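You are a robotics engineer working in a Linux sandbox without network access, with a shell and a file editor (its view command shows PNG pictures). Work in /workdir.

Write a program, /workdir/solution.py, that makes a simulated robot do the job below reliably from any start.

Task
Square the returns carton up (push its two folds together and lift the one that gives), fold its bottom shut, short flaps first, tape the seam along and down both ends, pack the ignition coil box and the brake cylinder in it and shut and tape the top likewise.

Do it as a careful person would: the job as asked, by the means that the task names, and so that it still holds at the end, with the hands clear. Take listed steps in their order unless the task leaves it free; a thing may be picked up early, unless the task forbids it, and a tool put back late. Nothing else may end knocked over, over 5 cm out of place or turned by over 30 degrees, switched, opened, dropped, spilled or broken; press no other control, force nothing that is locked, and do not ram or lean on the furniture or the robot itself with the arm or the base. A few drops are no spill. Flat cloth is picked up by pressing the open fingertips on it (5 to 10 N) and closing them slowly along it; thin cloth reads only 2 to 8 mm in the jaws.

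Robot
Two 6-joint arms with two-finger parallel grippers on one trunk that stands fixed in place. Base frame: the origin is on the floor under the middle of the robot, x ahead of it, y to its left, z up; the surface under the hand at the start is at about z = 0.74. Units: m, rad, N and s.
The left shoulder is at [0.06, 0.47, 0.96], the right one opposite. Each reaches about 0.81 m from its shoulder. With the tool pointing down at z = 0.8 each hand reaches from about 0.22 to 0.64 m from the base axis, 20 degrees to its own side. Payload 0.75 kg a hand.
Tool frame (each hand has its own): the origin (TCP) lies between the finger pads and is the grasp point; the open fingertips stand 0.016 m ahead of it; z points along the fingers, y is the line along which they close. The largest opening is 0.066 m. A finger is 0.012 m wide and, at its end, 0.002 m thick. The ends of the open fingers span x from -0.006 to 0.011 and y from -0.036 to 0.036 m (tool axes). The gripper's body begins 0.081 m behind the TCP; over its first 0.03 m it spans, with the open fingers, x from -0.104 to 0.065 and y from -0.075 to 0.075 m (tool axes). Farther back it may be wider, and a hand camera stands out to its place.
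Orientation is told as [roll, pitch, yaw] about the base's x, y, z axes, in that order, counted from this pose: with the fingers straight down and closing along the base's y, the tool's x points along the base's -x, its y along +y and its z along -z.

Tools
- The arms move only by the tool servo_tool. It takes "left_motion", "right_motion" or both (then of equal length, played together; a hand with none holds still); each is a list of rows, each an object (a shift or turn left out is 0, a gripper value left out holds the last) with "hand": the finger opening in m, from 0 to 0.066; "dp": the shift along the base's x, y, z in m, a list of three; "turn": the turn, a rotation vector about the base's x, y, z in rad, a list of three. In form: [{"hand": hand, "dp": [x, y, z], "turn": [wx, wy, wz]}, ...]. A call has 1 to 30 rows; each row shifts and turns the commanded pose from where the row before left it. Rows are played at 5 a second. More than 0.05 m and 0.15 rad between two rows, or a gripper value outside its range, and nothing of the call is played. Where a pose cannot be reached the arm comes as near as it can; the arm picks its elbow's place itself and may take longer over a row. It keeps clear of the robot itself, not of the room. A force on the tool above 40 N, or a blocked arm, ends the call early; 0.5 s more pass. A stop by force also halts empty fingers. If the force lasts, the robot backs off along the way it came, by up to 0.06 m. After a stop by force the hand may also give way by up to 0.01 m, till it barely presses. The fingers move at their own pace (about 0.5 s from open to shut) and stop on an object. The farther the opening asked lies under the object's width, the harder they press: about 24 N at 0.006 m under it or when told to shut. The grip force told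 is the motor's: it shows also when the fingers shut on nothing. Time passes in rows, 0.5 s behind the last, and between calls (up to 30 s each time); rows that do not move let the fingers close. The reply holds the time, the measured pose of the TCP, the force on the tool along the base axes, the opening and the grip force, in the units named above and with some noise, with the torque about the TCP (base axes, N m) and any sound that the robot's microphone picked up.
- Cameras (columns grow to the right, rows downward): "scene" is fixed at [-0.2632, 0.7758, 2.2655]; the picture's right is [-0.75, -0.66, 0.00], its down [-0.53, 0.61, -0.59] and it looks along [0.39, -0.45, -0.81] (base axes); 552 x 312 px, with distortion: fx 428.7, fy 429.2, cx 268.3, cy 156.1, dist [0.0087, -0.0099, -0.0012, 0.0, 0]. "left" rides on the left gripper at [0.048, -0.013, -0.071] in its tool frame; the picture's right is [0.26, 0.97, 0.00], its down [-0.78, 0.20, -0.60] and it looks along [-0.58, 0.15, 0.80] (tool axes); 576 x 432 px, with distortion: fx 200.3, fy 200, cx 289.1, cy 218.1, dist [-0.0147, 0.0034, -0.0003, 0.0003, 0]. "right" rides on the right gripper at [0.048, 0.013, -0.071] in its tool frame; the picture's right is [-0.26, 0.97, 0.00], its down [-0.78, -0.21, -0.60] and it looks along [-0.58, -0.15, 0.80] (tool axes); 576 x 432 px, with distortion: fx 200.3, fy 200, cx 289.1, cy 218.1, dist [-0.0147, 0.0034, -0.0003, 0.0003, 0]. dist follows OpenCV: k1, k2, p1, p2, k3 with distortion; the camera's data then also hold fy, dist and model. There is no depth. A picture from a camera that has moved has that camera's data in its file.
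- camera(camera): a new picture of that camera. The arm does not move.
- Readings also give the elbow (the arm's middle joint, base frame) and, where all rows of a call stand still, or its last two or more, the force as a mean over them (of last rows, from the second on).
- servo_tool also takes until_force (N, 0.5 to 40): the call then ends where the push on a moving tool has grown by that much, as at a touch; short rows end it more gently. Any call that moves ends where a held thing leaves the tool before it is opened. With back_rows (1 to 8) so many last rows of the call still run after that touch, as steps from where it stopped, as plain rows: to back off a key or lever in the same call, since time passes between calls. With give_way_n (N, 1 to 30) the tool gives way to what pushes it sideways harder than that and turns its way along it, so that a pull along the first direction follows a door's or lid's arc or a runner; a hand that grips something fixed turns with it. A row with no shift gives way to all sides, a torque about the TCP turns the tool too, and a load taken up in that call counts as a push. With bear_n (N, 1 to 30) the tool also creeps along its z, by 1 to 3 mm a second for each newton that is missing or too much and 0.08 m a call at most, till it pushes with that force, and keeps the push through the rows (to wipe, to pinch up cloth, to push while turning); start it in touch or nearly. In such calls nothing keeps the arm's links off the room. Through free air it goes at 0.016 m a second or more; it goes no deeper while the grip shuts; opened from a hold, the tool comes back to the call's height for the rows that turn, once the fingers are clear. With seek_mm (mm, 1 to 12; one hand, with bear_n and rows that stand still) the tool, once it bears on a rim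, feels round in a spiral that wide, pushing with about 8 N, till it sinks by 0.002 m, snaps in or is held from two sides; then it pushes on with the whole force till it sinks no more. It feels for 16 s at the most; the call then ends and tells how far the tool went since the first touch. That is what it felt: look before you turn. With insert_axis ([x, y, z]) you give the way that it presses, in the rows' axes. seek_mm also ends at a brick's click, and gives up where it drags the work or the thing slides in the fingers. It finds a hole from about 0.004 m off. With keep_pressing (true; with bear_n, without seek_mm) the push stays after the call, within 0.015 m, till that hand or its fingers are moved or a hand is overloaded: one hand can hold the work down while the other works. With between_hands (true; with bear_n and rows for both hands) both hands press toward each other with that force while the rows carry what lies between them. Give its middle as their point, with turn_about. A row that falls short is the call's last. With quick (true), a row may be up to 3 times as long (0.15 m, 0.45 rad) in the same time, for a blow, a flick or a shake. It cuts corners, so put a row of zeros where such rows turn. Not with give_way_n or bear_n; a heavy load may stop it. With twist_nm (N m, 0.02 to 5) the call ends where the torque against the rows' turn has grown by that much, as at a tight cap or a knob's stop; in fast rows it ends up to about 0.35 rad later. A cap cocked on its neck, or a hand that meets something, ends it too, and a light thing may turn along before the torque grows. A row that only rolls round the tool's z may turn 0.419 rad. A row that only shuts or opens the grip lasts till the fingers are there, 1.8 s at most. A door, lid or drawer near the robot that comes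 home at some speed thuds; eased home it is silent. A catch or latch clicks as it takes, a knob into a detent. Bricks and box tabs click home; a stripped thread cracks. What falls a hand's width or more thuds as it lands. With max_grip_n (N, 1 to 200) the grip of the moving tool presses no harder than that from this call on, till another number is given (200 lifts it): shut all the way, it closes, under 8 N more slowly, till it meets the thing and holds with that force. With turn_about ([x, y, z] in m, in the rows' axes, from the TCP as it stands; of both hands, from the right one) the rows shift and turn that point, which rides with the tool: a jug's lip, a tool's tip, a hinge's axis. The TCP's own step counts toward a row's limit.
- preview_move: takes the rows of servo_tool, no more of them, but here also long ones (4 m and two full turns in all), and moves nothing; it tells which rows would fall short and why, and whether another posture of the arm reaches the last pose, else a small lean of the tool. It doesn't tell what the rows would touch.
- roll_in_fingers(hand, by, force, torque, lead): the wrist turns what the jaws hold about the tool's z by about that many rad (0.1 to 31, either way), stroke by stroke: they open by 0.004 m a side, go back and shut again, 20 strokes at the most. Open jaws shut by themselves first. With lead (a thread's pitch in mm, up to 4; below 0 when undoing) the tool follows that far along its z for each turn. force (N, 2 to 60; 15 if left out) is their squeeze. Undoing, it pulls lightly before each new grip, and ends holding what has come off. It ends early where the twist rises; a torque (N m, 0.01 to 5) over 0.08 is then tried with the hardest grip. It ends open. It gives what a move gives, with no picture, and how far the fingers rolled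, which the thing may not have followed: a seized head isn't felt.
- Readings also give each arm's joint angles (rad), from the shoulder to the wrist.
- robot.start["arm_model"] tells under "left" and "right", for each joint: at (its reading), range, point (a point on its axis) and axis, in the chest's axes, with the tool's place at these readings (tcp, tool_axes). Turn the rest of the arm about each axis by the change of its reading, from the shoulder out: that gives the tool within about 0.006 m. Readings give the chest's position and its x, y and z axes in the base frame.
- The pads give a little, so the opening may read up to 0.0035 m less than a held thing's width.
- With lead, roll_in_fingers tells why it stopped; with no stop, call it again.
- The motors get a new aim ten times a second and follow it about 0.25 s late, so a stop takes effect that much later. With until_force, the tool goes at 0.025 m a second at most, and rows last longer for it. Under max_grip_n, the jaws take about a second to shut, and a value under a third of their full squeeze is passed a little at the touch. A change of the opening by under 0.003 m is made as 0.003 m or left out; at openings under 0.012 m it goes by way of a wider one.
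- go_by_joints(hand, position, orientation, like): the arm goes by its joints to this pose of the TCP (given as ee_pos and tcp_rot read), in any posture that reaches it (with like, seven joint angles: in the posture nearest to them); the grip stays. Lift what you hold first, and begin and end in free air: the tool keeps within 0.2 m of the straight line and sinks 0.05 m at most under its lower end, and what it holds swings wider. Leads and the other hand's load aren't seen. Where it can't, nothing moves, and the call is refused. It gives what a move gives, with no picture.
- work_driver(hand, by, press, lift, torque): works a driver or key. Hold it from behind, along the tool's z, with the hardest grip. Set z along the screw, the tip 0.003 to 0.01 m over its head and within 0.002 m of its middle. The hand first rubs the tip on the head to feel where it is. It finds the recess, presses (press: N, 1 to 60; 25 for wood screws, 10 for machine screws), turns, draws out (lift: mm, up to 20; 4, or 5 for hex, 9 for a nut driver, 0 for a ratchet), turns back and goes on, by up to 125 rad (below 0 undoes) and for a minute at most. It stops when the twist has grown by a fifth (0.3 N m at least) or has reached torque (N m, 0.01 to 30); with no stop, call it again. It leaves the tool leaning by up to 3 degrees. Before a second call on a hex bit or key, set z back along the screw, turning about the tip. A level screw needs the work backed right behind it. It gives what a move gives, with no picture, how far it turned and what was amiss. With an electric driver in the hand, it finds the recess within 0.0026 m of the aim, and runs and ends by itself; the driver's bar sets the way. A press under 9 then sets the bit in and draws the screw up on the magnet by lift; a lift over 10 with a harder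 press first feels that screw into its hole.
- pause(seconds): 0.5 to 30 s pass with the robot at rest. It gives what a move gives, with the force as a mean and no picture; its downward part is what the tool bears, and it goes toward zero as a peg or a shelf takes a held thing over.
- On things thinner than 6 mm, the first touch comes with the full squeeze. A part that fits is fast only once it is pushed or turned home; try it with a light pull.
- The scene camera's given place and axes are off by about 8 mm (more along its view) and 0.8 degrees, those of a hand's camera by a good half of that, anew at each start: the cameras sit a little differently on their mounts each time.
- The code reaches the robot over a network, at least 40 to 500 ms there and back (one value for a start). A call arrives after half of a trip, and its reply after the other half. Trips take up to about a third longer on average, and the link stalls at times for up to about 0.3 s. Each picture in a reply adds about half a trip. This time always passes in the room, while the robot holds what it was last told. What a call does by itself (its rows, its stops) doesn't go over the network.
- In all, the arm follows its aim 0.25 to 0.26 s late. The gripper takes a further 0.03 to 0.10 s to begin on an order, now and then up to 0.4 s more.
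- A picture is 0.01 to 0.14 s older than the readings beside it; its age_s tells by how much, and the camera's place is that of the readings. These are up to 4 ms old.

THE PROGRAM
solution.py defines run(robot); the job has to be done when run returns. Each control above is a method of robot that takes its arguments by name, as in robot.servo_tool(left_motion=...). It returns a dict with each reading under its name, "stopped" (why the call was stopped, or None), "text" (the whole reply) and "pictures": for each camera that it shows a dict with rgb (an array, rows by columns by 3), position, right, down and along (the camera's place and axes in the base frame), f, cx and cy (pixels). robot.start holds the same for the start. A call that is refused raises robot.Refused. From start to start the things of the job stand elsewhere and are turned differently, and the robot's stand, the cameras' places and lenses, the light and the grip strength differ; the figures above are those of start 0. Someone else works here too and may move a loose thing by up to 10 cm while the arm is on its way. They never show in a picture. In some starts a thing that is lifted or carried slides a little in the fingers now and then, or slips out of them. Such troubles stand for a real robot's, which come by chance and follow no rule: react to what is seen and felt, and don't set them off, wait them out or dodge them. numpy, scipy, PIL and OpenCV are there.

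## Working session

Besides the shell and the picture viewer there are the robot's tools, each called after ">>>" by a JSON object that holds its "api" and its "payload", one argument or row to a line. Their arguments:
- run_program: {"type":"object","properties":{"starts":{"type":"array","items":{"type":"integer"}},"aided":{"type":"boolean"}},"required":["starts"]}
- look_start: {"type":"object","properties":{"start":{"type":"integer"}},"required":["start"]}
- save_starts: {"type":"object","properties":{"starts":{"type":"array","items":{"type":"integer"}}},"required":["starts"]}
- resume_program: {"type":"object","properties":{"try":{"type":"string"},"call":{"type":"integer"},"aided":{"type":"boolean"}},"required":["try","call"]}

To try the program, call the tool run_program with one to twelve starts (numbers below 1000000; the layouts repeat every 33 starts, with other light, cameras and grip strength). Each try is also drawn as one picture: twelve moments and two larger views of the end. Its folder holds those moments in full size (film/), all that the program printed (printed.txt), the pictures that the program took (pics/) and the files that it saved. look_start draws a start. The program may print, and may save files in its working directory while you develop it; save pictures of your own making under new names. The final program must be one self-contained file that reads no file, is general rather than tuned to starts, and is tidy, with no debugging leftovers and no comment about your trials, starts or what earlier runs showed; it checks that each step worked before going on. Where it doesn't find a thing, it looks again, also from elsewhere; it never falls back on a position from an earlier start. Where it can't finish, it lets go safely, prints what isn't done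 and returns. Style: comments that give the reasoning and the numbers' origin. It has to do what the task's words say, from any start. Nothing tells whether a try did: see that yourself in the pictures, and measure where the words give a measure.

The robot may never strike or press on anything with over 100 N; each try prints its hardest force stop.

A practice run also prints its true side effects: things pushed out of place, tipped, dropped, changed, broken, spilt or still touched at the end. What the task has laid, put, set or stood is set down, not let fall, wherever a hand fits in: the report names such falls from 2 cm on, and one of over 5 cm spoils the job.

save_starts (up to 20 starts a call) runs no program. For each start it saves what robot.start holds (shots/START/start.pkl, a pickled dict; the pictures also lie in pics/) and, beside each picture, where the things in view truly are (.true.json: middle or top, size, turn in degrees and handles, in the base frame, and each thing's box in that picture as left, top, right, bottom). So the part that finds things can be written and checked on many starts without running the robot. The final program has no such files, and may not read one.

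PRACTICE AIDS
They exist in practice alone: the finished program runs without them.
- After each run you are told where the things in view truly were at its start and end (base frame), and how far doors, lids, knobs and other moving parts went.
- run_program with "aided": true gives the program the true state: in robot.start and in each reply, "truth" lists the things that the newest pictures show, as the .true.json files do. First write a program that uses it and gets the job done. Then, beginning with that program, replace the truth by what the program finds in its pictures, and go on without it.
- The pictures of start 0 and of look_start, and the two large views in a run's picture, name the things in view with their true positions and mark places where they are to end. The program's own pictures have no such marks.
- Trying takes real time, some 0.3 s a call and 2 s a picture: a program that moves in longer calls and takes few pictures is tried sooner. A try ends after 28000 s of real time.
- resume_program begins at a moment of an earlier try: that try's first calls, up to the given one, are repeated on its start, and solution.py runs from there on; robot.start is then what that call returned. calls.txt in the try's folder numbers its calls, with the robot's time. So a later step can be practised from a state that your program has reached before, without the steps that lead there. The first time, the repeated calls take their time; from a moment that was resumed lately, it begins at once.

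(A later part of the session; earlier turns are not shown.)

View /workdir/view/e108.png

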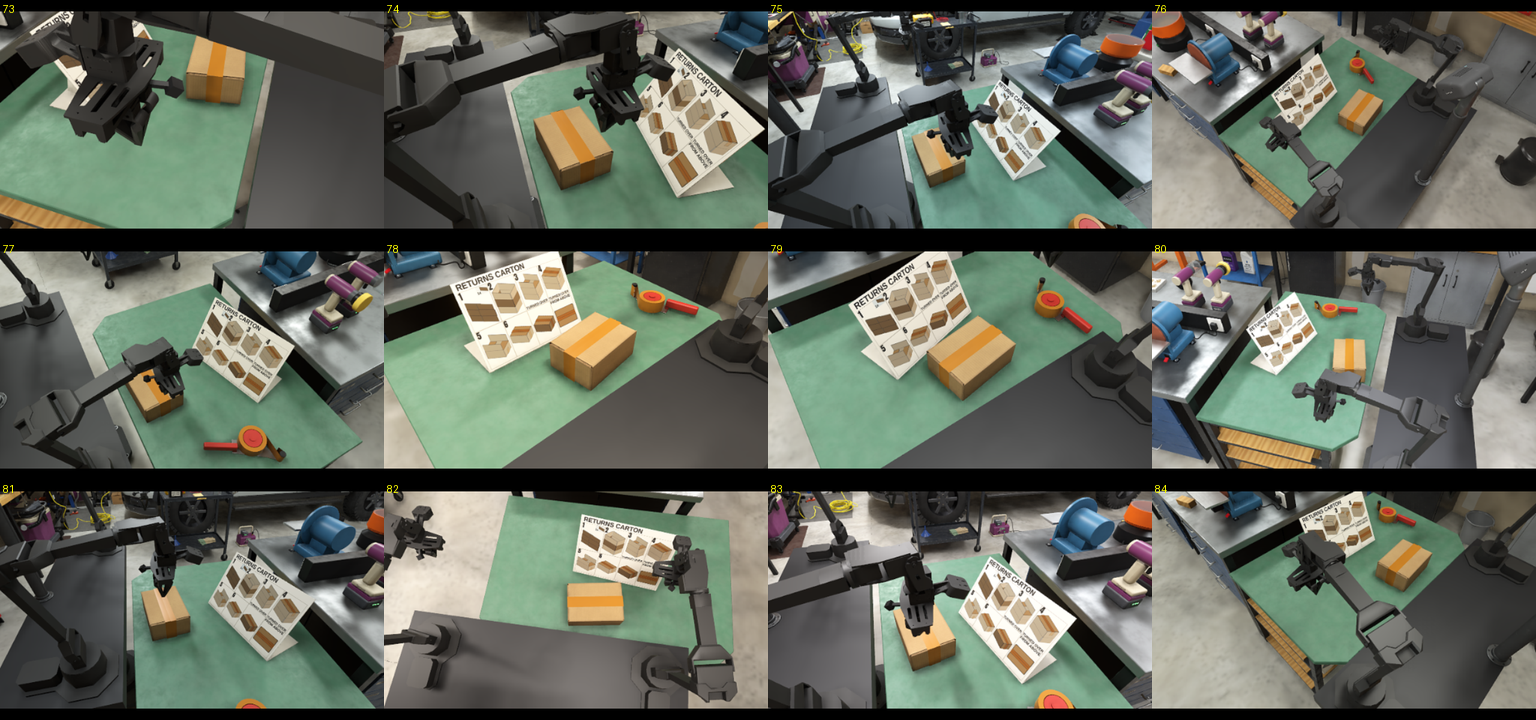

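View /workdir/view/b82.png

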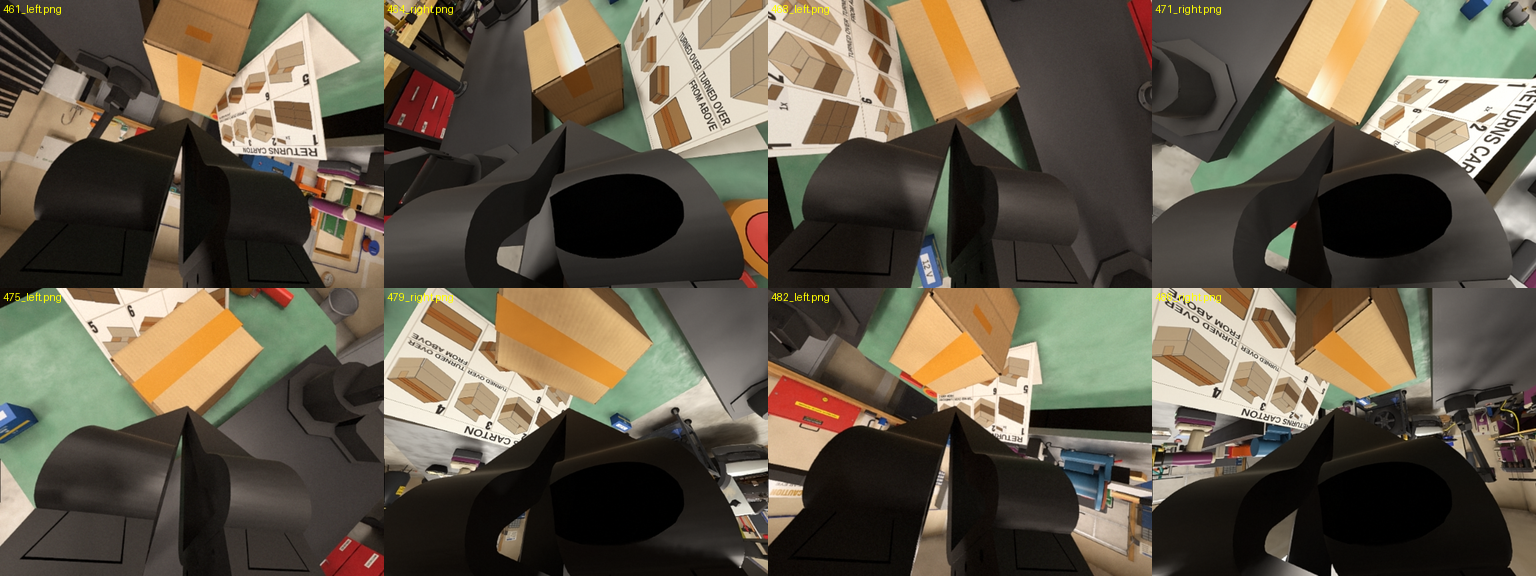

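```bash
cd /workdir; sed -n 1,400p solution.py
```

```text
"""Squares a flat carton, shuts and tapes its bottom, packs two parts in it, and shuts and tapes its top.

The hands' readings are some degrees off and there is no force sensor. So the arms are first calibrated on the flat
carton, models of the things are then fitted to the hand cameras' pictures, and pushes are made by commanding beyond
what is touched, by as much as the soft joints bend under the wanted force. Every step looks before it acts and
again afterwards, and is repeated till the pictures show it done.

The classes build on each other: Hands moves the tools, Workplace finds things and clear ways, Tube squares and
carries the carton, Flaps folds, Gun tapes, Parts packs, and Job puts the steps in order.

Lengths are in m and forces in N. Joint angles and rotation vectors are in rad, all other angles in degrees.
"""
import contextlib
import copy
import functools
import itertools
import math
import re

import cv2
import numpy as np
from scipy.ndimage import map_coordinates
from scipy.optimize import minimize
from scipy.spatial.transform import Rotation

# ---------------------------------------------------------------------------------------------- geometry

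rad, norm = np.radians, np.linalg.norm


def V(*values):
    return np.array(values, float)


X, Y, Z = np.eye(3)
DOWN = np.diag([-1., 1, -1])  # the tool's axes at roll = pitch = yaw = 0


def unit(v):
    return v / norm(v)


def turn(w):
    return cv2.Rodrigues(np.array(w, float))[0]


def turn_between(A, B):
    return Rotation.from_matrix(B @ A.T).as_rotvec()


def about(axis, degrees):
    return turn(axis * rad(degrees))


def heading(azimuth, elevation):
    """The unit vector with these angles in degrees: azimuth from x toward y, elevation upward."""
    a, e = rad(azimuth), rad(elevation)
    return V(math.cos(a) * math.cos(e), math.sin(a) * math.cos(e), math.sin(e))


def frame(z, x):
    """Axes with this z, and with an x as near to the given one as can be."""
    z = unit(z)
    x = unit(x - z * (x @ z))
    return np.column_stack([x, np.cross(z, x), z])


def between(a, b, share):
    """A pose is a pair (place, axes)."""
    return a[0] + (b[0] - a[0]) * share, turn(turn_between(a[1], b[1]) * share) @ a[1]


def shifted(pose, shift):
    return pose[0] + shift, pose[1]


def backed(pose, distance):
    return shifted(pose, -distance * pose[1][:, 2])


def chain(a, b):
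    return a[0] + a[1] @ b[0], a[1] @ b[1]


def inverse(pose):
    return -pose[1].T @ pose[0], pose[1].T


def steps_needed(a, b, shift, angle):
    return int(max(norm(b[0] - a[0]) / shift, norm(turn_between(a[1], b[1])) / angle)) + 1


def stack(rows):
    return tuple(np.array(column) for column in zip(*rows))


def block(low, high):
    return (V(*low) + high) / 2, np.eye(3), (V(*high) - low) / 2


def corners(box):
    return box[0] + (V(*itertools.product((-1, 1), repeat=3)) * box[2]) @ box[1].T


def box_distance(points, boxes):
    """From each point to each box. Boxes are (middles, axes, half sizes)."""
    middle, axes, half = boxes
    out = abs(np.einsum('nbi,bij->nbj', points[:, None] - middle, axes)) - half
    return norm(np.maximum(out, 0), axis=2) + np.minimum(out.max(2), 0)


class Trouble(Exception):
    """A step did not work and may be tried again; the text says why."""


class GiveUp(Exception):
    """A step has been tried as often as is worth while."""


# ---------------------------------------------------------------------------------------------- one arm

LEFT, RIGHT = 'left', 'right'
SIDE = {LEFT: 1, RIGHT: -1}
TIP, OPEN = .016, .066
# Link lengths and joint ranges as in robot.start['arm_model']. The third of the seven readings never moves.
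UPPER, UPPER_BEND, FORE, HAND = math.hypot(.3, .05955), math.atan2(.05955, .3), .3, .1999
Q_MIN, Q_MAX = V(-3.054, -1.815, .035, -3.054, -1.832, -3.054), V(3.054, 1.221, 3.106, 3.054, 2.199, 3.054)


class Arm:
    """Kinematics. 'Told' poses are what the motors say; true ones include the errors found by calibrate()."""

    # How large the errors may be: joint zeros, shoulder shift and tilt, camera shift and turn on its mount.
    SPREAD = V(.012, .012, .012, .04, .02, .05, *[.004] * 3, *[.005] * 3, *[.005] * 3, *[.007] * 3)

    STIFFNESS = V(140, 280, 280, 110, 130, 50)  # N m a rad, from the forces read at known lags

    def __init__(self, hand):
        self.side = SIDE[hand]
        self.shoulder = V(.06, .47 * self.side, .96)
        self.error = np.zeros(18)

    def links(self, q):
        """The told TCP, tool axes, elbow and wrist."""
        m = -self.side
        base = turn(Z * m * q[0])
        elbow = self.shoulder + base @ V(math.sin(q[1] + UPPER_BEND), 0, math.cos(q[1] + UPPER_BEND)) * UPPER
        fore = base @ turn(Y * (q[1] + q[2]))
        wrist = elbow + fore[:, 2] * FORE
        R = fore @ turn(Z * m * q[3]) @ turn(Y * q[4]) @ turn(Z * m * q[5])
        return wrist + R[:, 2] * HAND, R, elbow, wrist

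    def told(self, q):
        return self.links(q)[:2]

    def true(self, q, error=None):
        e = self.error if error is None else error
        p, R = self.told(q + e[:6])
        tilt = turn(e[9:12])
        return self.shoulder + e[6:9] + tilt @ (p - self.shoulder), tilt @ R

    def camera(self, q, mount, error=None):
        e = self.error if error is None else error
        p, R = self.true(q, e)
        return p + R @ (mount[0] + e[12:15]), R @ turn(e[15:18]) @ mount[1]

    def joints(self, pose, margin=1):
        """The readings that put the tool truly at this pose, or None; with margin 0 right up to the arm's limits.
        The wrist always stays bent the way it starts, as the servo cannot pass through a straight wrist."""
        m, back = -self.side, turn(-self.error[9:12])
        R = back @ pose[1]
        w = back @ (pose[0] - self.shoulder - self.error[6:9]) - R[:, 2] * HAND
        d = norm(w)
        if not .1 < d < UPPER + FORE - .003 * margin:
            return None
        swing, slope = math.atan2(w[1], w[0]), math.atan2(math.hypot(w[0], w[1]), w[2])
        upper = slope - math.acos((UPPER ** 2 + d ** 2 - FORE ** 2) / (2 * UPPER * d))
        fore = slope + math.acos((FORE ** 2 + d ** 2 - UPPER ** 2) / (2 * FORE * d))
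        W = (turn(Z * swing) @ turn(Y * fore)).T @ R
        q = V(m * swing, upper - UPPER_BEND, fore - upper + UPPER_BEND, m * math.atan2(W[1, 2], W[0, 2]),
              math.acos(np.clip(W[2, 2], -1, 1)), m * math.atan2(W[2, 1], -W[2, 0])) - self.error[:6]
        return q if np.minimum(q - Q_MIN, Q_MAX - q).min() > .025 * margin - .005 and q[4] > .08 * margin else None

    def spare(self, pose):
        """By how much the pose is within reach; a joint's 0.1 rad count as 0.01 m."""
        q = self.joints(pose)
        if q is None:
            return -1
        wrist = self.links(q + self.error[:6])[3]
        return min(UPPER + FORE - norm(wrist - self.shoulder), *np.r_[q - Q_MIN, Q_MAX - q, q[4]] / 10)

    def reaches(self, q):
        """How far out from the shoulder the elbow, the wrist and the TCP are."""
        p, _, elbow, wrist = self.links(q)
        return (np.array([elbow, wrist, p]) - self.shoulder) @ heading(np.degrees(-self.side * q[0]), 0)

    def strain(self, q, weight=0):
        """The moment about the shoulder, in kg m, of the arm's own weight and of a load in N. The motor lifts
        1.36 briskly and 1.46 only slowly; beyond that the arm stays behind till the call is stopped."""
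        return self.reaches(q) @ V(.8, 1.2, .4 + weight / 10)

    def give(self, q):
        """How far each joint sags below its command and how far friction lets it trail (rad). Both grow with
        the weight's lever; the factors are a fit of readings against commands in free air."""
        (e, w, t), lever = self.reaches(q), self.strain(q)
        sag = V(0, .0223 * lever, .0168 * (w - e + .4 * (t - e)), 0, .0075 * (t - w), 0)
        return sag, V(.0028, .003 + .0127 * abs(lever), .0071, .0023, .0033, 0)

    def yielding(self, q, force, point):
        """How far the joints' springs bend when the tool pushes with this force at this point of its own."""
        def place(q):
            p, R = self.told(q)
            return p + R @ point
        return (np.array([place(q + 1e-4 * d) for d in np.eye(6)]) - place(q)) @ force / 1e-4 / self.STIFFNESS

    def balls(self, q, width):
        """Balls (middles, radii) that fill the gripper and the forearm."""
        p, R = self.true(q)
        _, _, elbow, wrist = self.links(q + self.error[:6])
        rows = [(0, s * (width / 2 + y), z, r) for s in (1, -1)
                for y, z, r in ((0, .010, .006), (.003, -.004, .011), (.007, -.024, .018), (.01, -.055, .027))]
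        rows += [(0, y, -.096, .022) for y in (-.056, -.02, .02, .056)] + [(0, 0, z, .04) for z in (-.13, -.17, -.21)]
        rows += [(-.045, 0, -.122, .034), (-.075, 0, -.122, .034), (.048, -.013 * self.side, -.09, .022)]
        rows = np.array(rows)
        fore = np.linspace(wrist, elbow, 7)[1:]
        return np.vstack([p + rows[:, :3] @ R.T, fore]), np.r_[rows[:, 3], [.045] * 6]


# ---------------------------------------------------------------------------------------------- both arms

class Hands:
    """Moves the tools along true poses. The servo takes steps from its last command, so that command is kept
    here (sent), beside the pose that is wanted (aim). The joints are springs: the lag of the tool behind its
    aim tells how hard it presses, about 1.2 N a mm downward and 0.6 N a mm sideways."""

    def __init__(self, robot):
        self.robot, self.reply = robot, robot.start
        self.arm = {h: Arm(h) for h in SIDE}
        self.aim, self.q, self.sent = {}, {}, {}  # q are the aim's joint angles
        self.lead, self.push = {}, {}  # how far the joints are led against friction; the force that is wanted
        self.heard = ''  # the replies' texts, which tell of sounds
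        self.holding = set()  # the hands that are meant to have something between their fingers
        self.nose = {h: Z * TIP for h in SIDE}  # the point that pushes, in the tool's axes
        self.burden = {h: (0 * Z, 0 * Z) for h in SIDE}  # the force that bears a held thing, and its middle
        for h in SIDE:
            self.take_over(h)

    def joints(self, h):
        return np.delete(self.reply[h + '_joint angles'], 2)

    def pose(self, h):
        return self.arm[h].true(self.joints(h))

    def width(self, h):
        return self.reply[h + '_width']

    def lag(self, h):
        return self.pose(h)[0] - self.aim[h][0]

    def take_over(self, h, stopped=False):
        """Goes on from where the arm is. A stop sets the command there too; else it lies above by the sag."""
        arm, q = self.arm[h], self.joints(h)
        self.q[h], self.aim[h], self.lead[h], self.push[h] = q, self.pose(h), np.zeros(6), np.zeros(3)
        self.sent[h] = arm.told(q if stopped else q - arm.give(q)[0])

    def call(self, tool, **arguments):
        try:
            reply = getattr(self.robot, tool)(**arguments)
        except self.robot.Refused as refusal:
            for h in SIDE:
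                self.take_over(h)
            raise Trouble(f'a call was refused ({refusal})') from None
        if tool != 'camera':  # a picture comes without readings
            self.reply, self.heard = reply, self.heard + reply['text']
        return reply

    def commands(self, h, path, push):
        """For each pose the command that gets the tool there against sag and friction, while its push goes
        evenly over into the given one."""
        arm, q, lead, out = self.arm[h], self.q[h], self.lead[h], []
        margin = arm.joints(self.aim[h]) is not None  # an arm that has got to its limits must be let out again
        for pose, force in zip(path, np.linspace(self.push[h], push, len(path) + 1)[1:]):
            new = arm.joints(pose, margin)
            if new is None or abs(new - q).max() > 1.2:
                raise Trouble(f'the {h} hand cannot reach {np.round(pose[0], 2)}')
            sag, friction = arm.give(new)
            q, lead = new, np.clip(lead + 6 * (new - q), -friction, friction)
            bend = sum(arm.yielding(q, *load) for load in ((force, self.nose[h]), self.burden[h]) if load[0].any())
            out.append((arm.told(q + lead - sag + bend), q, lead, pose, force))
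        return out

    def send(self, commands, grip, options):
        """Sends the commands as rows within the servo's limits. The servo also stops where it thinks that a held
        thing has left the fingers; if they only brushed something or still hold it, both hands go on."""
        rows, before = [dict(self.sent)], dict(self.sent)
        for i in range(len(next(iter(commands.values())))):
            last = rows[-1]
            n = max(steps_needed(last[h], commands[h][i], .048, .145) for h in commands)
            rows += [{h: between(last[h], commands[h][i], (k + 1) / n) for h in commands} for k in range(n)]
        for first in range(1, len(rows), 30):
            motions = {h + '_motion': [] for h in commands}
            for row, h in itertools.product(rows[first:first + 30], commands):
                motions[h + '_motion'].append({'dp': (row[h][0] - self.sent[h][0]).tolist(),
                                               'turn': turn_between(self.sent[h][1], row[h][1]).tolist()})
                self.sent[h] = row[h]
            for h in grip if first == 1 else ():
                motions[h + '_motion'][0]['hand'] = float(grip[h])
            widths = {h: self.width(h) for h in self.holding}
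            reply = self.call('servo_tool', **motions, **options)
            if reply['stopped'] or 'as far as the arm can' in reply['text']:
                kept = dict(self.aim), dict(self.push)
                for h in SIDE if reply['stopped'] else commands:
                    self.take_over(h, bool(reply['stopped']))
                left = re.search(r'row (\d+) \((\w+) hand\): the held thing left', reply['stopped'] or '')
                if not left or any(self.width(h) < max(widths[h] - .005, .012) for h in widths):
                    raise Trouble(f"a move was cut short ({reply['stopped'] or 'out of reach'})")
                self.aim, self.push = kept
                rest = rows[min(first + int(left[1]) - 1, len(rows) - 1):]
                return self.send({h: [row.get(h, before[h]) for row in rest] for h in SIDE}, {}, options)

    def play(self, paths, grip=None, push=None, free=False, **options):
        """Plays the hands' paths in step. free says that they end touching nothing, so that what lag is left
        can be taken out of the next command."""
        count = max(map(len, paths.values()))
        push = {h: np.zeros(3) if free else self.push[h] for h in paths} | (push or {})
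        plans = {h: self.commands(h, path + path[-1:] * (count - len(path)), push[h]) for h, path in paths.items()}
        self.send({h: [entry[0] for entry in plan] for h, plan in plans.items()}, grip or {}, options)
        for h, plan in plans.items():
            _, self.q[h], self.lead[h], self.aim[h], self.push[h] = plan[-1]
        for h in paths if free else ():
            off = turn_between(self.aim[h][1], self.pose(h)[1])
            self.sent[h] = self.sent[h][0] + .7 * self.lag(h), turn(.7 * off) @ self.sent[h][1]

    def through(self, ways, step=.03, **options):
        """Straight lines through each hand's poses, at most step a row, and less if an arm sets out near the end
        of its strength."""
        paths = {h: [self.aim[h]] for h in ways}
        strain = max(self.arm[h].strain(self.q[h], self.burden[h][0][2]) for h in ways)
        step = min(step, np.interp(strain, (1.3, 1.4), (.03, .004)))
        for i in range(max(map(len, ways.values()))):
            ends = {h: (paths[h][-1], way[min(i, len(way) - 1)]) for h, way in ways.items()}
            n = max(steps_needed(a, b, step, min(.12, 8 * step)) for a, b in ends.values())
            for h, (a, b) in ends.items():
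                paths[h] += [between(a, b, (k + 1) / n) for k in range(n)]
        self.play({h: path[1:] for h, path in paths.items()}, **options)

    def to(self, poses, step=.03, **options):
        self.through({h: [pose] for h, pose in poses.items()}, step, **options)

    def by(self, shifts, step=.03, **options):
        self.to({h: shifted(self.aim[h], shift) for h, shift in shifts.items()}, step, **options)

    def hold(self, hands, rows=2, **options):
        self.play({h: [self.aim[h]] * rows for h in hands}, **options)

    def grip(self, widths, rows=3, **options):
        self.hold(widths, rows, grip=widths, **options)

    def press(self, push, rows=4):
        self.hold(push, rows, push=push)

    def touch(self, hands, direction=-Z, reach=.015):
        """Goes on in short steps till each tool stays behind, and makes that place its aim."""
        free = {h: self.lag(h) @ direction for h in hands}
        for _ in range(round(reach / .0025)):
            self.by({h: .0025 * direction for h in free})
            for h in [h for h in free if self.lag(h) @ direction < free[h] - .003]:
                self.aim[h] = shifted(self.aim[h], direction * (self.lag(h) @ direction))
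                self.q[h] = self.arm[h].joints(self.aim[h])
                del free[h]
            if not free:
                return
        raise Trouble('a hand met nothing where it should have touched')

    def settle(self, hands, within=.001):
        """Takes out what lag friction has left in free air."""
        for _ in range(4):
            if max(norm(self.lag(h)) for h in hands) > within:
                self.hold(hands, 1, free=True)

    def sweep(self, h, start, end):
        """Joint angles on the straight way from start to end, one for each row. An arm that is nearly stretched
        or near the end of its strength goes slowly, as it would else be stopped for force in free air."""
        qs, told, share = [start], self.arm[h].told, 0
        while share < 1:
            strain = self.arm[h].strain(qs[-1], self.burden[h][0][2])
            step = min(np.interp(qs[-1][2], (.55, .9), (.025, .13)), np.interp(strain, (1.3, 1.38), (.13, .02)))
            step /= abs(end - start).max() + 1e-6
            while steps_needed(told(qs[-1]), told(q := start + min(share + step, 1) * (end - start)), .04, .135) > 1:
                step *= .85
            qs.append(q)
            share += step
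        return qs[1:]


# ---------------------------------------------------------------------------------------------- pictures

TABLE = .74  # the height of its top
TABLE_TOP = block((-1, -2, 0), (2, 2, TABLE))
PLATFORM = block((-.4, -.56, .78), (.185, .56, .85))  # the robot's own deck overhangs the table
```

```bash
cd /workdir; sed -n 400,860p solution.py
```

```text
PLATFORM = block((-.4, -.56, .78), (.185, .56, .85))  # the robot's own deck overhangs the table
DECK = [PLATFORM, *(block((0, y - .06, .85), (.12, y + .06, 1)) for y in (.47, -.47))]  # with the arms' feet


def colour_cast(hues):
    """How far the table's hue, the commonest one near green, lies from that in neutral light."""
    neutral = found = V(-.3, .18)
    for radius in (.2, .15, .12, .12):
        near = hues[norm(hues - found, axis=1) < radius]
        found = np.median(near, 0) if len(near) else found
    return found - neutral


class View:
    """A picture with its lens. Its pose is the camera's place and its axes right, down, along."""

    def __init__(self, picture, cast=None):
        self.rgb = picture['rgb']
        self.size = V(*self.rgb.shape[1::-1])
        self.pose = V(*picture['position']), np.column_stack([picture[k] for k in ('right', 'down', 'along')])
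        self.focus, self.centre = V(picture['f'], picture.get('fy', picture['f'])), V(picture['cx'], picture['cy'])
        self.distortion = V(*picture.get('dist', [0] * 5))
        self.hidden = []  # boxes that stand in the way
        # Ratios of the colours do not change with the brightness. Without the camera's cast, log(red / green) and
        # log(green / blue) are -0.3 and 0.18 on the table, 0.2 and 0.36 on cardboard and 0.5 and 1.1 on tape.
        r, g, b = np.log(cv2.GaussianBlur(self.rgb.astype(np.float32), (0, 0), .8) + 4).transpose(2, 0, 1)
        hues, self.light = np.stack([r - g, g - b], -1), (r + g + b) / 3
        self.cast = colour_cast(hues[self.light > 3.5]) if cast is None else cast
        self.red, self.yellow = np.float32(hues - self.cast).transpose(2, 0, 1)
        self.card = np.clip((self.red + .3) / .5, 0, 1) * np.clip((self.red + self.yellow + .05) / .5, 0, 1)

    def pixels(self, points, pose=None):
        p, R = pose or self.pose
        d = (points - p) @ R
        x, y = (d[..., i] / np.maximum(d[..., 2], 1e-3) for i in (0, 1))
        k1, k2, p1, p2, k3 = self.distortion
        r = np.minimum(x * x + y * y, 5)
        gain = 1 + r * (k1 + r * (k2 + r * k3))
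        bent = [x * gain + 2 * p1 * x * y + p2 * r, y * gain + 2 * p2 * x * y + p1 * r]
        return np.stack(bent, -1) * self.focus + self.centre

    def rays(self, uv, pose=None):
        flat = cv2.undistortPoints(((uv - self.centre) / self.focus).reshape(-1, 1, 2), np.eye(3), self.distortion)
        d = np.c_[flat[:, 0], np.ones(len(uv))] @ (pose or self.pose)[1].T
        return d / norm(d, axis=1, keepdims=True)

    def shows(self, uv, margin=5):
        return ((uv > margin) & (uv < self.size - 1 - margin)).all(-1)

    def paint(self, solids, shrink):
        """A picture, shrunk by that much, of convex solids (points, number), with the nearer ones on top."""
        picture, (eye, R) = np.zeros((self.size[::-1] // shrink).astype(int), np.uint8), self.pose
        for points, number in sorted(solids, key=lambda solid: -norm(solid[0].mean(0) - eye)):
            if ((points - eye) @ R[:, 2]).max() > .01:
                uv = np.clip((self.pixels(points) + .5) / shrink - .5, -2000, 2000)
                cv2.fillConvexPoly(picture, cv2.convexHull(np.int32(uv * 8)), number, shift=3)
        return picture

    def gains(self, colour, shrink, others=()):
        """From 1 where the picture has this colour to -1 where not; 0 where something may stand in the way."""
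        image = cv2.resize(np.clip(colour(self), -1, 1), np.int32(self.size // shrink), interpolation=cv2.INTER_AREA)
        return image * (self.paint([(corners(box), 1) for box in [*self.hidden, *others]], shrink) == 0)

    def at(self, image, points):
        """What an image of this view's size holds where the points show; 0 outside it."""
        uv = self.pixels(points)
        return sample(image, uv) * self.shows(uv)


class Match:
    """Scores solids (points, colour) by the pixels of their colours that they cover in the views."""

    def __init__(self, views, colours, shrink, others=()):
        self.views, self.shrink, self.numbers = views, shrink, {c: i + 2 for i, c in enumerate(colours)}
        self.gains = [[view.gains(colour, shrink, others) for colour in colours] for view in views]

    def covered(self, solids):
        solids = [(points, self.numbers.get(colour, 1)) for points, colour in solids]
        pictures = [view.paint(solids, self.shrink) for view in self.views]
        return np.concatenate([gain[picture == i + 2] for picture, gains in zip(pictures, self.gains)
                               for i, gain in enumerate(gains)])

    def best(self, solids, x, steps, span=0):
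        """The x for which solids(x) score most, and that score: first on a grid within span, then by simplex."""
        def loss(k):
            return -self.covered(solids(x + steps * k)).sum()

        k = V(*min(itertools.product(*(np.arange(-n, n + 1) for n in np.floor(span / steps + 1e-6))), key=loss))
        for size in (.5, -.25):
            simplex = k + size * np.eye(len(x) + 1, len(x))
            k = minimize(loss, k, method='Nelder-Mead', options=dict(initial_simplex=simplex, xatol=.03, fatol=1e9)).x
        return x + steps * k, -loss(k)


def sample(image, uv):
    return map_coordinates(image, [uv[..., 1], uv[..., 0]], order=1, mode='nearest')


def cast(origin, rays, boxes):
    """How far each ray goes till it meets one of the boxes, and that face's outward normal."""
    middle, axes, half = boxes
    start, d = np.einsum('bi,bij->bj', origin - middle, axes), np.einsum('ni,bij->nbj', rays, axes) + 1e-9
    enter = -start / d - half / abs(d)
    t = enter.max(2)
    t = np.where((t < (-start / d + half / abs(d)).min(2)) & (t > 0), t, np.inf)
    i, box = np.arange(len(rays)), t.argmin(1)
    axis = enter[i, box].argmax(1)
    return t[i, box], -axes[box, :, axis] * np.sign(d[i, box, axis])[:, None]


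def edge_points(halves):
    """Points every 11 mm along the boxes' long edges: the box, the place in shares of its half sizes, the axis."""
    return stack([(box, np.roll([t, a, b], axis), axis) for box, half in enumerate(halves)
                  for axis in np.flatnonzero(half > .011)
                  for t in np.linspace(-1, 1, 2 * int(half[axis] / .0055) + 1)[1::2]
                  for a in (1, -1) for b in (1, -1)])


def located(boxes, points, chosen):
    box, share = points[0][chosen], points[1][chosen]
    return boxes[0][box] + np.einsum('nij,nj->ni', boxes[1][box], share * boxes[2][box])


def outline(view, pose, boxes, points):
    """The edge points that should show, their outward normals in the picture, and whether the room is behind
    them (else it is a board that faces another way)."""
    (box, share, axis), eye = points, pose[0]
    i = np.arange(len(box))
    P, R = located(boxes, points, i), boxes[1][box]
    one, other = (R[i, :, (axis + k) % 3] * share[i, (axis + k) % 3, None] for k in (1, 2))
    uv = view.pixels(P, pose)
    rim = ((eye - P) * one).sum(1) * ((eye - P) * other).sum(1) < 0
    k = np.flatnonzero(rim & view.shows(uv) & ((P - eye) @ pose[1][:, 2] > .03))
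    if not len(k):
        return k, np.zeros((0, 2)), np.zeros(0, bool)
    P, uv = P[k], uv[k]
    normal = (view.pixels(P + 1e-3 * R[k, :, axis[k]], pose) - uv)[:, ::-1] * V(1, -1)
    normal *= np.sign(((view.pixels(P + 1e-4 * (one + other)[k], pose) - uv) * normal).sum(1))[:, None]
    normal /= norm(normal, axis=1, keepdims=True) + 1e-12
    depth = norm(P - eye, axis=1)
    within, beside, beyond = (cast(eye, view.rays(uv + step * normal, pose), boxes) for step in (-4, 1, 4))
    free = np.isinf(beside[0]) & np.isinf(beyond[0])
    crease = np.isfinite(within[0] + beside[0] + beyond[0]) & ((within[1] * beyond[1]).sum(1) < .8)
    keep = (free | crease) & (cast(eye, (P - eye) / depth[:, None], boxes)[0] > depth - .0015)
    for step in (-5, 5):
        keep &= cast(eye, view.rays(uv + step * normal, pose), stack(view.hidden + DECK))[0] > depth + .03
    return k[keep], normal[keep], free[keep]


def find_edges(view, uv, normal, free, reach):
    """How far out along each normal the edge really lies, and how well it shows (0: not at all). Against the
    room the cardboard's colour ends there; against another board the brightness changes."""
    steps = np.arange(-reach - 3., reach + 4)
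    line, aside = uv[:, None] + steps[:, None] * normal[:, None], V(-1, 1) * normal[:, None, ::-1]
    card, light = (sum(sample(image, line + k * aside) for k in (-2, 0, 2)) / 3 for image in (view.card, view.light))
    fall = (card[:, :-6] + card[:, 1:-5] + 2 * card[:, 2:-4] - 2 * card[:, 4:-2] - card[:, 5:-1] - card[:, 6:]) / 4
    change = 4 * abs(light[:, 2:-4] - light[:, 4:-2]) * (np.minimum(card[:, :-6], card[:, 6:]) > .5)
    score, steps = np.where(free[:, None], fall, np.minimum(change, .5 + .1 * change)), steps[3:-3]
    i, j = np.arange(len(uv)), np.clip((score * (1 - .3 * (steps / reach) ** 2)).argmax(1), 1, len(steps) - 2)
    before, peak, after = score[i, j - 1], score[i, j], score[i, j + 1]
    found = (peak >= np.maximum(before, after)) & (peak > .18)
    fine = found * .5 * (before - after) / np.minimum(before - 2 * peak + after, -1e-6)
    return steps[j] + fine, found * np.minimum(2 * peak, 1) * np.where(free, 1, .5)


def track(views, scene, guess, spread, reaches):
    """Fits scene(x) -> (boxes, the views' poses) to the edges in the views, looking for them within fewer pixels
    each round. The guess counts as right to within spread. Gives x, and for each view whether each point
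    of the outline against the room was found within 1.5 pixels."""
    x, points = guess.copy(), edge_points(scene(guess)[0][2])

    def misses(x):
        boxes, poses = scene(x)
        return [((view.pixels(located(boxes, points, k), pose) - uv) * normal).sum(1)
                for view, pose, (k, normal, uv, _, _) in zip(views, poses, edges)]

    for reach in reaches:
        (boxes, poses), edges = scene(x), []
        for view, pose in zip(views, poses):
            k, normal, free = outline(view, pose, boxes, points)
            uv = view.pixels(located(boxes, points, k), pose)
            offset, weight = find_edges(view, uv, normal, free, reach)
            edges.append((k, normal, uv + offset[:, None] * normal, weight * (free | (reach <= 6)), free))
        weight, miss, step = np.concatenate([e[3] for e in edges]), np.concatenate(misses(x)), 0 * x
        J = np.column_stack([(np.concatenate(misses(x + 1e-3 * d)) - miss) / 1e-3 for d in np.diag(spread)])
        for scale in np.geomspace(reach / 2, max(.7, reach / 8), 5):  # Geman-McClure: far misses count little
            w = weight / (1 + ((miss + J @ step) / scale) ** 2) ** 2 / (2 + scale ** 2)
            information = J.T @ (w[:, None] * J) + np.eye(len(x))
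            step = -np.linalg.solve(information, J.T @ (w * miss) + (x - guess) / spread)
        x = x + step * spread
    hits = [((abs(miss) < 1.5) & (e[3] > 0))[e[4]] for miss, e in zip(misses(x), edges)]
    return x, hits


# ---------------------------------------------------------------------------------------------- the carton

# Inside length and width, thickness of the board, length of a flap, half the height of a wall; and how far
# the hinges of the long and the short flaps lie from the middle. All are measured in pictures.
LONG, SHORT, BOARD, FLAP, HALF = .24, .17, .004, .085, .0505
HINGE = (.051, .047)
FAR, R_END, NEAR, L_END = range(4)  # the walls of the standing carton; lying, the first is on the table


def cardboard(view):
    return 4 * view.card - 2.4


class Carton:
    """Four walls on a parallelogram, and a flap on both ends of each. The state is x, y, z of the middle, yaw,
    the angle at the folds (90 when square) and the angles of the flaps at the lower or near end and at the upper
    or far end (0 in line with the wall, 90 shut), in m and degrees."""

    def __init__(self, x, y, yaw, standing=False, fold=2., lower=0, upper=0):
        self.standing = standing
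        self.state = V(x, y, TABLE + HINGE[0] + FLAP * math.cos(rad(np.max(lower))), yaw, fold, *[0] * 8)
        self.state[5:9], self.state[9:] = lower, upper
        if np.min(lower) > 80:
            self.state[2] = TABLE + HINGE[0] + BOARD / 2

    def pose(self, state=None):
        """The middle, and axes that are the base's turned by the yaw."""
        x, y, z, yaw, fold = (self.state if state is None else state)[:5]
        return V(x, y, z if self.standing else TABLE + BOARD + SHORT / 2 * math.sin(rad(fold))), about(Z, yaw)

    def boards(self, state=None):
        """The twelve walls and flaps, as boxes."""
        state = self.state if state is None else state
        fold, flaps = rad(state[4]), rad(state[5:]).reshape(2, 4)
        rise = SHORT / 2 * V(0, -math.cos(fold), math.sin(fold))
        folds, out = [Y * LONG / 2 - rise, -Y * LONG / 2 - rise, -Y * LONG / 2 + rise, Y * LONG / 2 + rise], []
        for i in range(4):
            a, b = folds[i], folds[(i + 1) % 4]
            half, along = norm(b - a) / 2, unit(b - a)
            normal = V(0, -along[2], along[1])
            middle = (a + b + normal * BOARD) / 2
            out.append((middle, (X, along, normal), (HALF, half, BOARD / 2)))
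            for end, angle in zip((-X, X), flaps[:, i]):
                u = end * math.cos(angle) - normal * math.sin(angle)
                n = end * math.sin(angle) + normal * math.cos(angle)
                out.append((middle + end * HINGE[i % 2] + u * FLAP / 2, (u, along, n),
                            (FLAP / 2, half - (.001, .003)[i % 2], BOARD / 2)))
        (middle, axes, half), (p, R) = stack(out), self.pose(state)
        R = R @ about(Y, -90) if self.standing else R
        return p + middle @ R.T, R @ axes.transpose(0, 2, 1), half

    def but(self, fold=None, short=None, long=None):
        """A copy with another angle at the folds or at the upper short or long flaps."""
        other = copy.deepcopy(self)
        for places, angle in (([4], fold), ([9 + R_END, 9 + L_END], short), ([9 + FAR, 9 + NEAR], long)):
            if angle is not None:
                other.state[places] = angle
        return other

    def search(self, match, span):
        """Moves the model, within span (m, m, degrees), to where it covers most cardboard and least else."""
        boards, p = [corners(box) for box in zip(*self.boards())], self.pose()[0]

        def solids(d):
            return [(p + V(d[0], d[1], 0) + (points - p) @ about(Z, d[2]).T, cardboard) for points in boards]

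        shift, score = match.best(solids, np.zeros(3), V(.05, .05, 20), V(*span))
        self.state[[0, 1, 3]] += shift
        return score

    def fit(self, views):
        """Fits the state to the views' edges; each camera may be off by 1.5 mm and 0.003 rad. Gives how many
        points of the outline were found and how many were not."""
        def scene(x):
            errors = x[13:].reshape(-1, 6)
            return self.boards(x[:13]), [(v.pose[0] + e[:3], turn(e[3:]) @ v.pose[1]) for v, e in zip(views, errors)]

        cameras = ([.0015] * 3 + [.003] * 3) * len(views)
        spread = V(.01, .01, .002, 3, 4, *[2] * 4, *[6 if self.standing else 2] * 4, *cameras)
        x, hits = track(views, scene, np.r_[self.state, np.zeros(6 * len(views))], spread, (14, 10, 6, 4, 3, 3))
        self.state, hits = x[:13], np.concatenate(hits)
        return hits.sum(), (~hits).sum()


# ---------------------------------------------------------------------------------------------- the other things

CELL = .005  # of the table's map


# Each colour is 1 or more where a pixel surely has it and -1 or less where it surely has not. The limits lie between
# the hues of the thing and of what is seen next to it (see View).
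def green(view):
    return np.minimum((-.16 - view.red) / .08, (view.yellow + .05) / .1)


def glossy(view, gain):
    """Tape and handle are glossy, so bright and pale pixels do not speak against them."""
    glare = (view.light > np.median(view.light[view.light > 3.5]) + .1) & (view.red > -.12)
    return np.maximum(gain, glare - 1.)


def red(view):
    return glossy(view, np.minimum((view.red - .4) / .15, (.55 - view.yellow) / .15))


def orange(view):
    return glossy(view, np.minimum(view.red / .2, (view.yellow - .55) / .2))


def blue(view):
    return (-.15 - view.yellow) / .15


def grey(view):
    return np.minimum(-np.maximum(green(view), blue(view)), (.4 - view.red - view.yellow) / .1)


def rounded(low, high, radius):
    """Points round a box with rounded edges."""
    ball = [unit(V(*d)) for d in itertools.product((-1, 0, 1), repeat=3) if any(d)]
    return (corners(block(V(*low) + radius, V(*high) - radius))[:, None] + radius * np.array(ball)).reshape(-1, 3)


def cylinder(start, end, radius):
    R = frame(V(*end) - start, V(.1, .2, .3))
    return np.array([V(*p) + radius * R @ heading(a, 0) for p in (start, end) for a in range(0, 360, 15)])


def placed(pose, solids):
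    return [(pose[0] + points @ pose[1].T, colour) for points, colour in solids]


def on_table(x, y, yaw, height=0.):
    return V(x, y, TABLE + height), about(Z, yaw)


class Thing:
    """Lies at its spot (x, y, yaw) in a rest: how high the frame of its solids is over the table, by how many
    degrees that frame's x points upward, and how far it is rolled about its x."""

    def __init__(self, name, solids, rest=(0, 0, 0)):
        self.name, self.solids, self.spot, self.rest = name, solids, None, rest
        self.colours = list(dict.fromkeys(colour for _, colour in solids if colour))
        points = np.vstack([points for points, _ in solids])
        self.bounds = block(points.min(0), points.max(0))

    def pose(self, spot=None):
        (p, R), (_, rise, roll) = on_table(*(self.spot if spot is None else spot), self.rest[0]), self.rest
        return p, R @ about(Y, -rise) @ about(X, roll)

    def box(self, spot=None):
        return *chain(self.pose(spot), self.bounds[:2]), self.bounds[2]

    def plan(self, yaw):
        """Which of its coloured solids is uppermost in each cell of the table's map round it, counted from 1."""
        shape, solids = np.zeros((81, 81), np.uint8), placed(self.pose((0, 0, yaw)), self.solids)
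        for i, (points, colour) in sorted(enumerate(solids, 1), key=lambda entry: entry[1][0][:, 2].mean()):
            if colour:
                cv2.fillConvexPoly(shape, cv2.convexHull(np.int32(points[:, 1::-1] / CELL + 40.5)), i)
        return shape

    def locate(self, views, near, span, table, others=(), rests=None):
        """Finds it within span of that spot: roughly in plans of where the views agree on each solid's colour at
        its height, then in the four views that show it largest. Gives how well its colours show, from -1 to 1."""
        def solids(spot):
            return placed(self.pose(spot), self.solids)

        gains = {colour: [view.gains(colour, 1, others) for view in views] for colour in self.colours}
        outside, found = (abs(table.points[..., :2] - near[:2]) > span[:2]).any(-1), []
        for self.rest in rests or [self.rest]:
            yaws = near[2] + np.arange(-span[2], span[2] + 1, 10)
            shapes, scores = [self.plan(yaw) for yaw in yaws], -1e6 * outside
            for i, (points, colour) in enumerate(solids(near), 1):
                if (shapes[0] == i).any():
                    level = table.points + Z * (points[:, 2].mean() - TABLE)
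                    votes = np.array([view.at(gain, level) for view, gain in zip(views, gains[colour])])
                    plan = np.where(table.top, votes.sum(0) / (abs(votes).sum(0) + 1), -.3)
                    scores = scores + [cv2.filter2D(plan, -1, np.float32(shape == i)) for shape in shapes]
            k, i, j = np.unravel_index(scores.argmax(), scores.shape)
            spot = V(*table.points[i, j, :2], yaws[k])
            sizes = [abs(Match([view], self.colours, 4, others).covered(solids(spot))).sum() for view in views]
            match = Match([views[i] for i in np.argsort(sizes)[-4:]], self.colours, 1, others)
            spot, _ = match.best(solids, spot, V(.008, .008, 10), V(.008, .008, 10))
            parts = [match.covered([(points, c if c is colour else None) for points, c in solids(spot)])
                     for colour in self.colours]
            shares = [g.sum() / (abs(g).sum() + 200) for g in parts]
            if table.top[table.index(outline_points(self.box(spot)))].mean() > .25:  # the floor is grey too
                found.append((np.hstack(parts).sum(), np.median(shares), self.rest, spot))
        _, quality, self.rest, self.spot = max(found, default=(0, -1, self.rest, near))
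        return quality


# The shapes are measured in pictures. The tape gun's frame: x along the handle to the front, y toward the roll, z
# along the roll's axis, away from the side plate on which the gun lies.
ROLL, ROLLER = V(.131, .027, 0), V(.234, -.033, 0)
PLATE_EDGES = (-.014, -.026, -.04), (.04, .04, -.02)
GUN = [(rounded((-.06, -.011, -.018), (.06, .011, .018), .007), red),
       (cylinder(ROLL - .024 * Z, ROLL + .026 * Z, .053), orange),
       (cylinder(ROLL + .026 * Z, ROLL + .027 * Z, .036), red),
       (V(*[ROLL + .036 * heading(a, 0) - .025 * Z for a in range(22, 159, 17)]), red),
       (cylinder(ROLLER - .026 * Z, ROLLER + .026 * Z, .012), None),
       *((V(*[(x, np.interp(x, (.054, .14, .24), edge), z) for x in stretch for edge in PLATE_EDGES]), face)
         for stretch in ((.054, .08), (.08, .14, .18), (.18, .24)) for z, face in ((-.029, grey), (-.027, None)))]
# It belongs on its side plate. After a fall it may also lie upside down, or stand on its roll, its roller or both.
GUN_RESTS = (.029, 0, 0), (.021, 3.6, 180), (.032, 20.7, -90), (.018, 6.6, 90), (.168, -48, -90)
COIL_BOX = [(corners(block((-.055, -.025, 0), (.055, .025, .055))), blue),
            (corners(block((-.04, -.013, .055), (.04, .013, .056))), None)]  # its white label
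BARREL = np.vstack([cylinder((-x, 0, .019), (x, 0, .019), r) for x, r in ((.029, .0165), (.038, .011))])
BRAKE_CYLINDER = [(BARREL, grey),
                  (cylinder((-.046, 0, .019), (.046, 0, .019), .005), grey),
                  (corners(block((-.02, -.019, 0), (.02, .019, .005))), grey),
                  (cylinder((0, 0, .035), (0, 0, .046), .005), None)]  # barrel, pins, foot and brass nipple


class TableMap:
    """In each cell: 1 where bare table was seen, -1 where only other things were, 0 where nothing was. The top is
    the rectangle round the table, less 18 mm for its side faces, which are green too."""

    def __init__(self, views, others=()):
        self.points = V(.1, -1.05, TABLE) + CELL * np.stack([*np.indices((180, 330)), np.zeros((180, 330))], -1)
        votes = np.array([view.at(view.gains(green, 1, [*DECK, *others]), self.points) for view in views])
        yes, no = (votes > .5).sum(0), (votes < -.5).sum(0)
        self.cells, square = np.where(yes >= 2, 1, -1 * (no >= 2)), np.ones((7, 7))
        sure = cv2.morphologyEx(np.uint8((yes >= 2) & (yes > no)), cv2.MORPH_OPEN, square)
        middle, size, angle = cv2.minAreaRect(cv2.findNonZero(sure))
        self.top = cv2.fillConvexPoly(0 * sure, np.int32(cv2.boxPoints((middle, V(*size) - 7, angle)).round()), 1) > 0

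    def index(self, points):
        cell = np.clip(np.round((points - self.points[0, 0])[..., :2] / CELL), 0, V(*self.top.shape) - 1)
        return tuple(np.moveaxis(cell.astype(int), -1, 0))

    def near_edge(self):
        return self.points[(self.top[:, 130:230].mean(1) > .5).argmax(), 0, 0]

    def leaflet(self):
        """Its foot is a line 0.42 m long with table before it and beside it. It leans back by 35 degrees."""
        around = np.mgrid[-.025:.05:.01, -.245:.25:.01, :1].reshape(3, -1).T
        signs = np.where((around[:, 0] > 0) & (abs(around[:, 1]) < .21), -1, 1)
        spot = V(.62, -.15, 0)
        for span, step in ((V(.2, .25, 30), V(.01, .025, 5)), (V(.012, .025, 5), V(.003, .005, 1))):
            xs, ys, yaws = (np.arange(*ends) for ends in zip(spot - span, spot + span + 1e-6, step))
            places = V(*itertools.product(xs, ys, [0]))
            scores = [self.cells[self.index(places[:, None] + around @ about(Z, yaw).T)] @ signs - 200 * places[:, 0]
                      for yaw in yaws]
            i, j = np.unravel_index(np.argmax(scores), np.shape(scores))
            spot = V(*places[j, :2], yaws[i])
        return spot


def outline_points(box):
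    """Points all over a box, close enough together to tell its distance from another."""
    return box[0] + (V(*itertools.product((-1, -.5, 0, .5, 1), (-1, 0, 1), (-1, 1))) * box[2]) @ box[1].T


def leaflet_boxes(foot, half_width=.21):
    """The leaning sheet, and the plate that it stands on, with 15 mm to spare all round."""
    return {'leaflet': (*chain(on_table(*foot), (V(.097, 0, .131), about(Y, 35))), V(.004, half_width, .162)),
            'plate': (*chain(on_table(*foot), (.1 * X, np.eye(3))), V(.11, half_width + .015, .003))}


# ---------------------------------------------------------------------------------------------- moving and looking

PARK = {h: (V(.35, .42 * side, 1.09), DOWN) for h, side in SIDE.items()}
# Joint angles between these keep well off the stops and off a straight elbow or wrist.
EASY = V(-3.1, -.8, .6, -1.8, .3, -2.7), V(3.1, 1.3, 2.6, 1.8, 2.2, 2.7)

# Middles and spans (x, y, yaw) of the table beside the carton, within the arms' reach.
```

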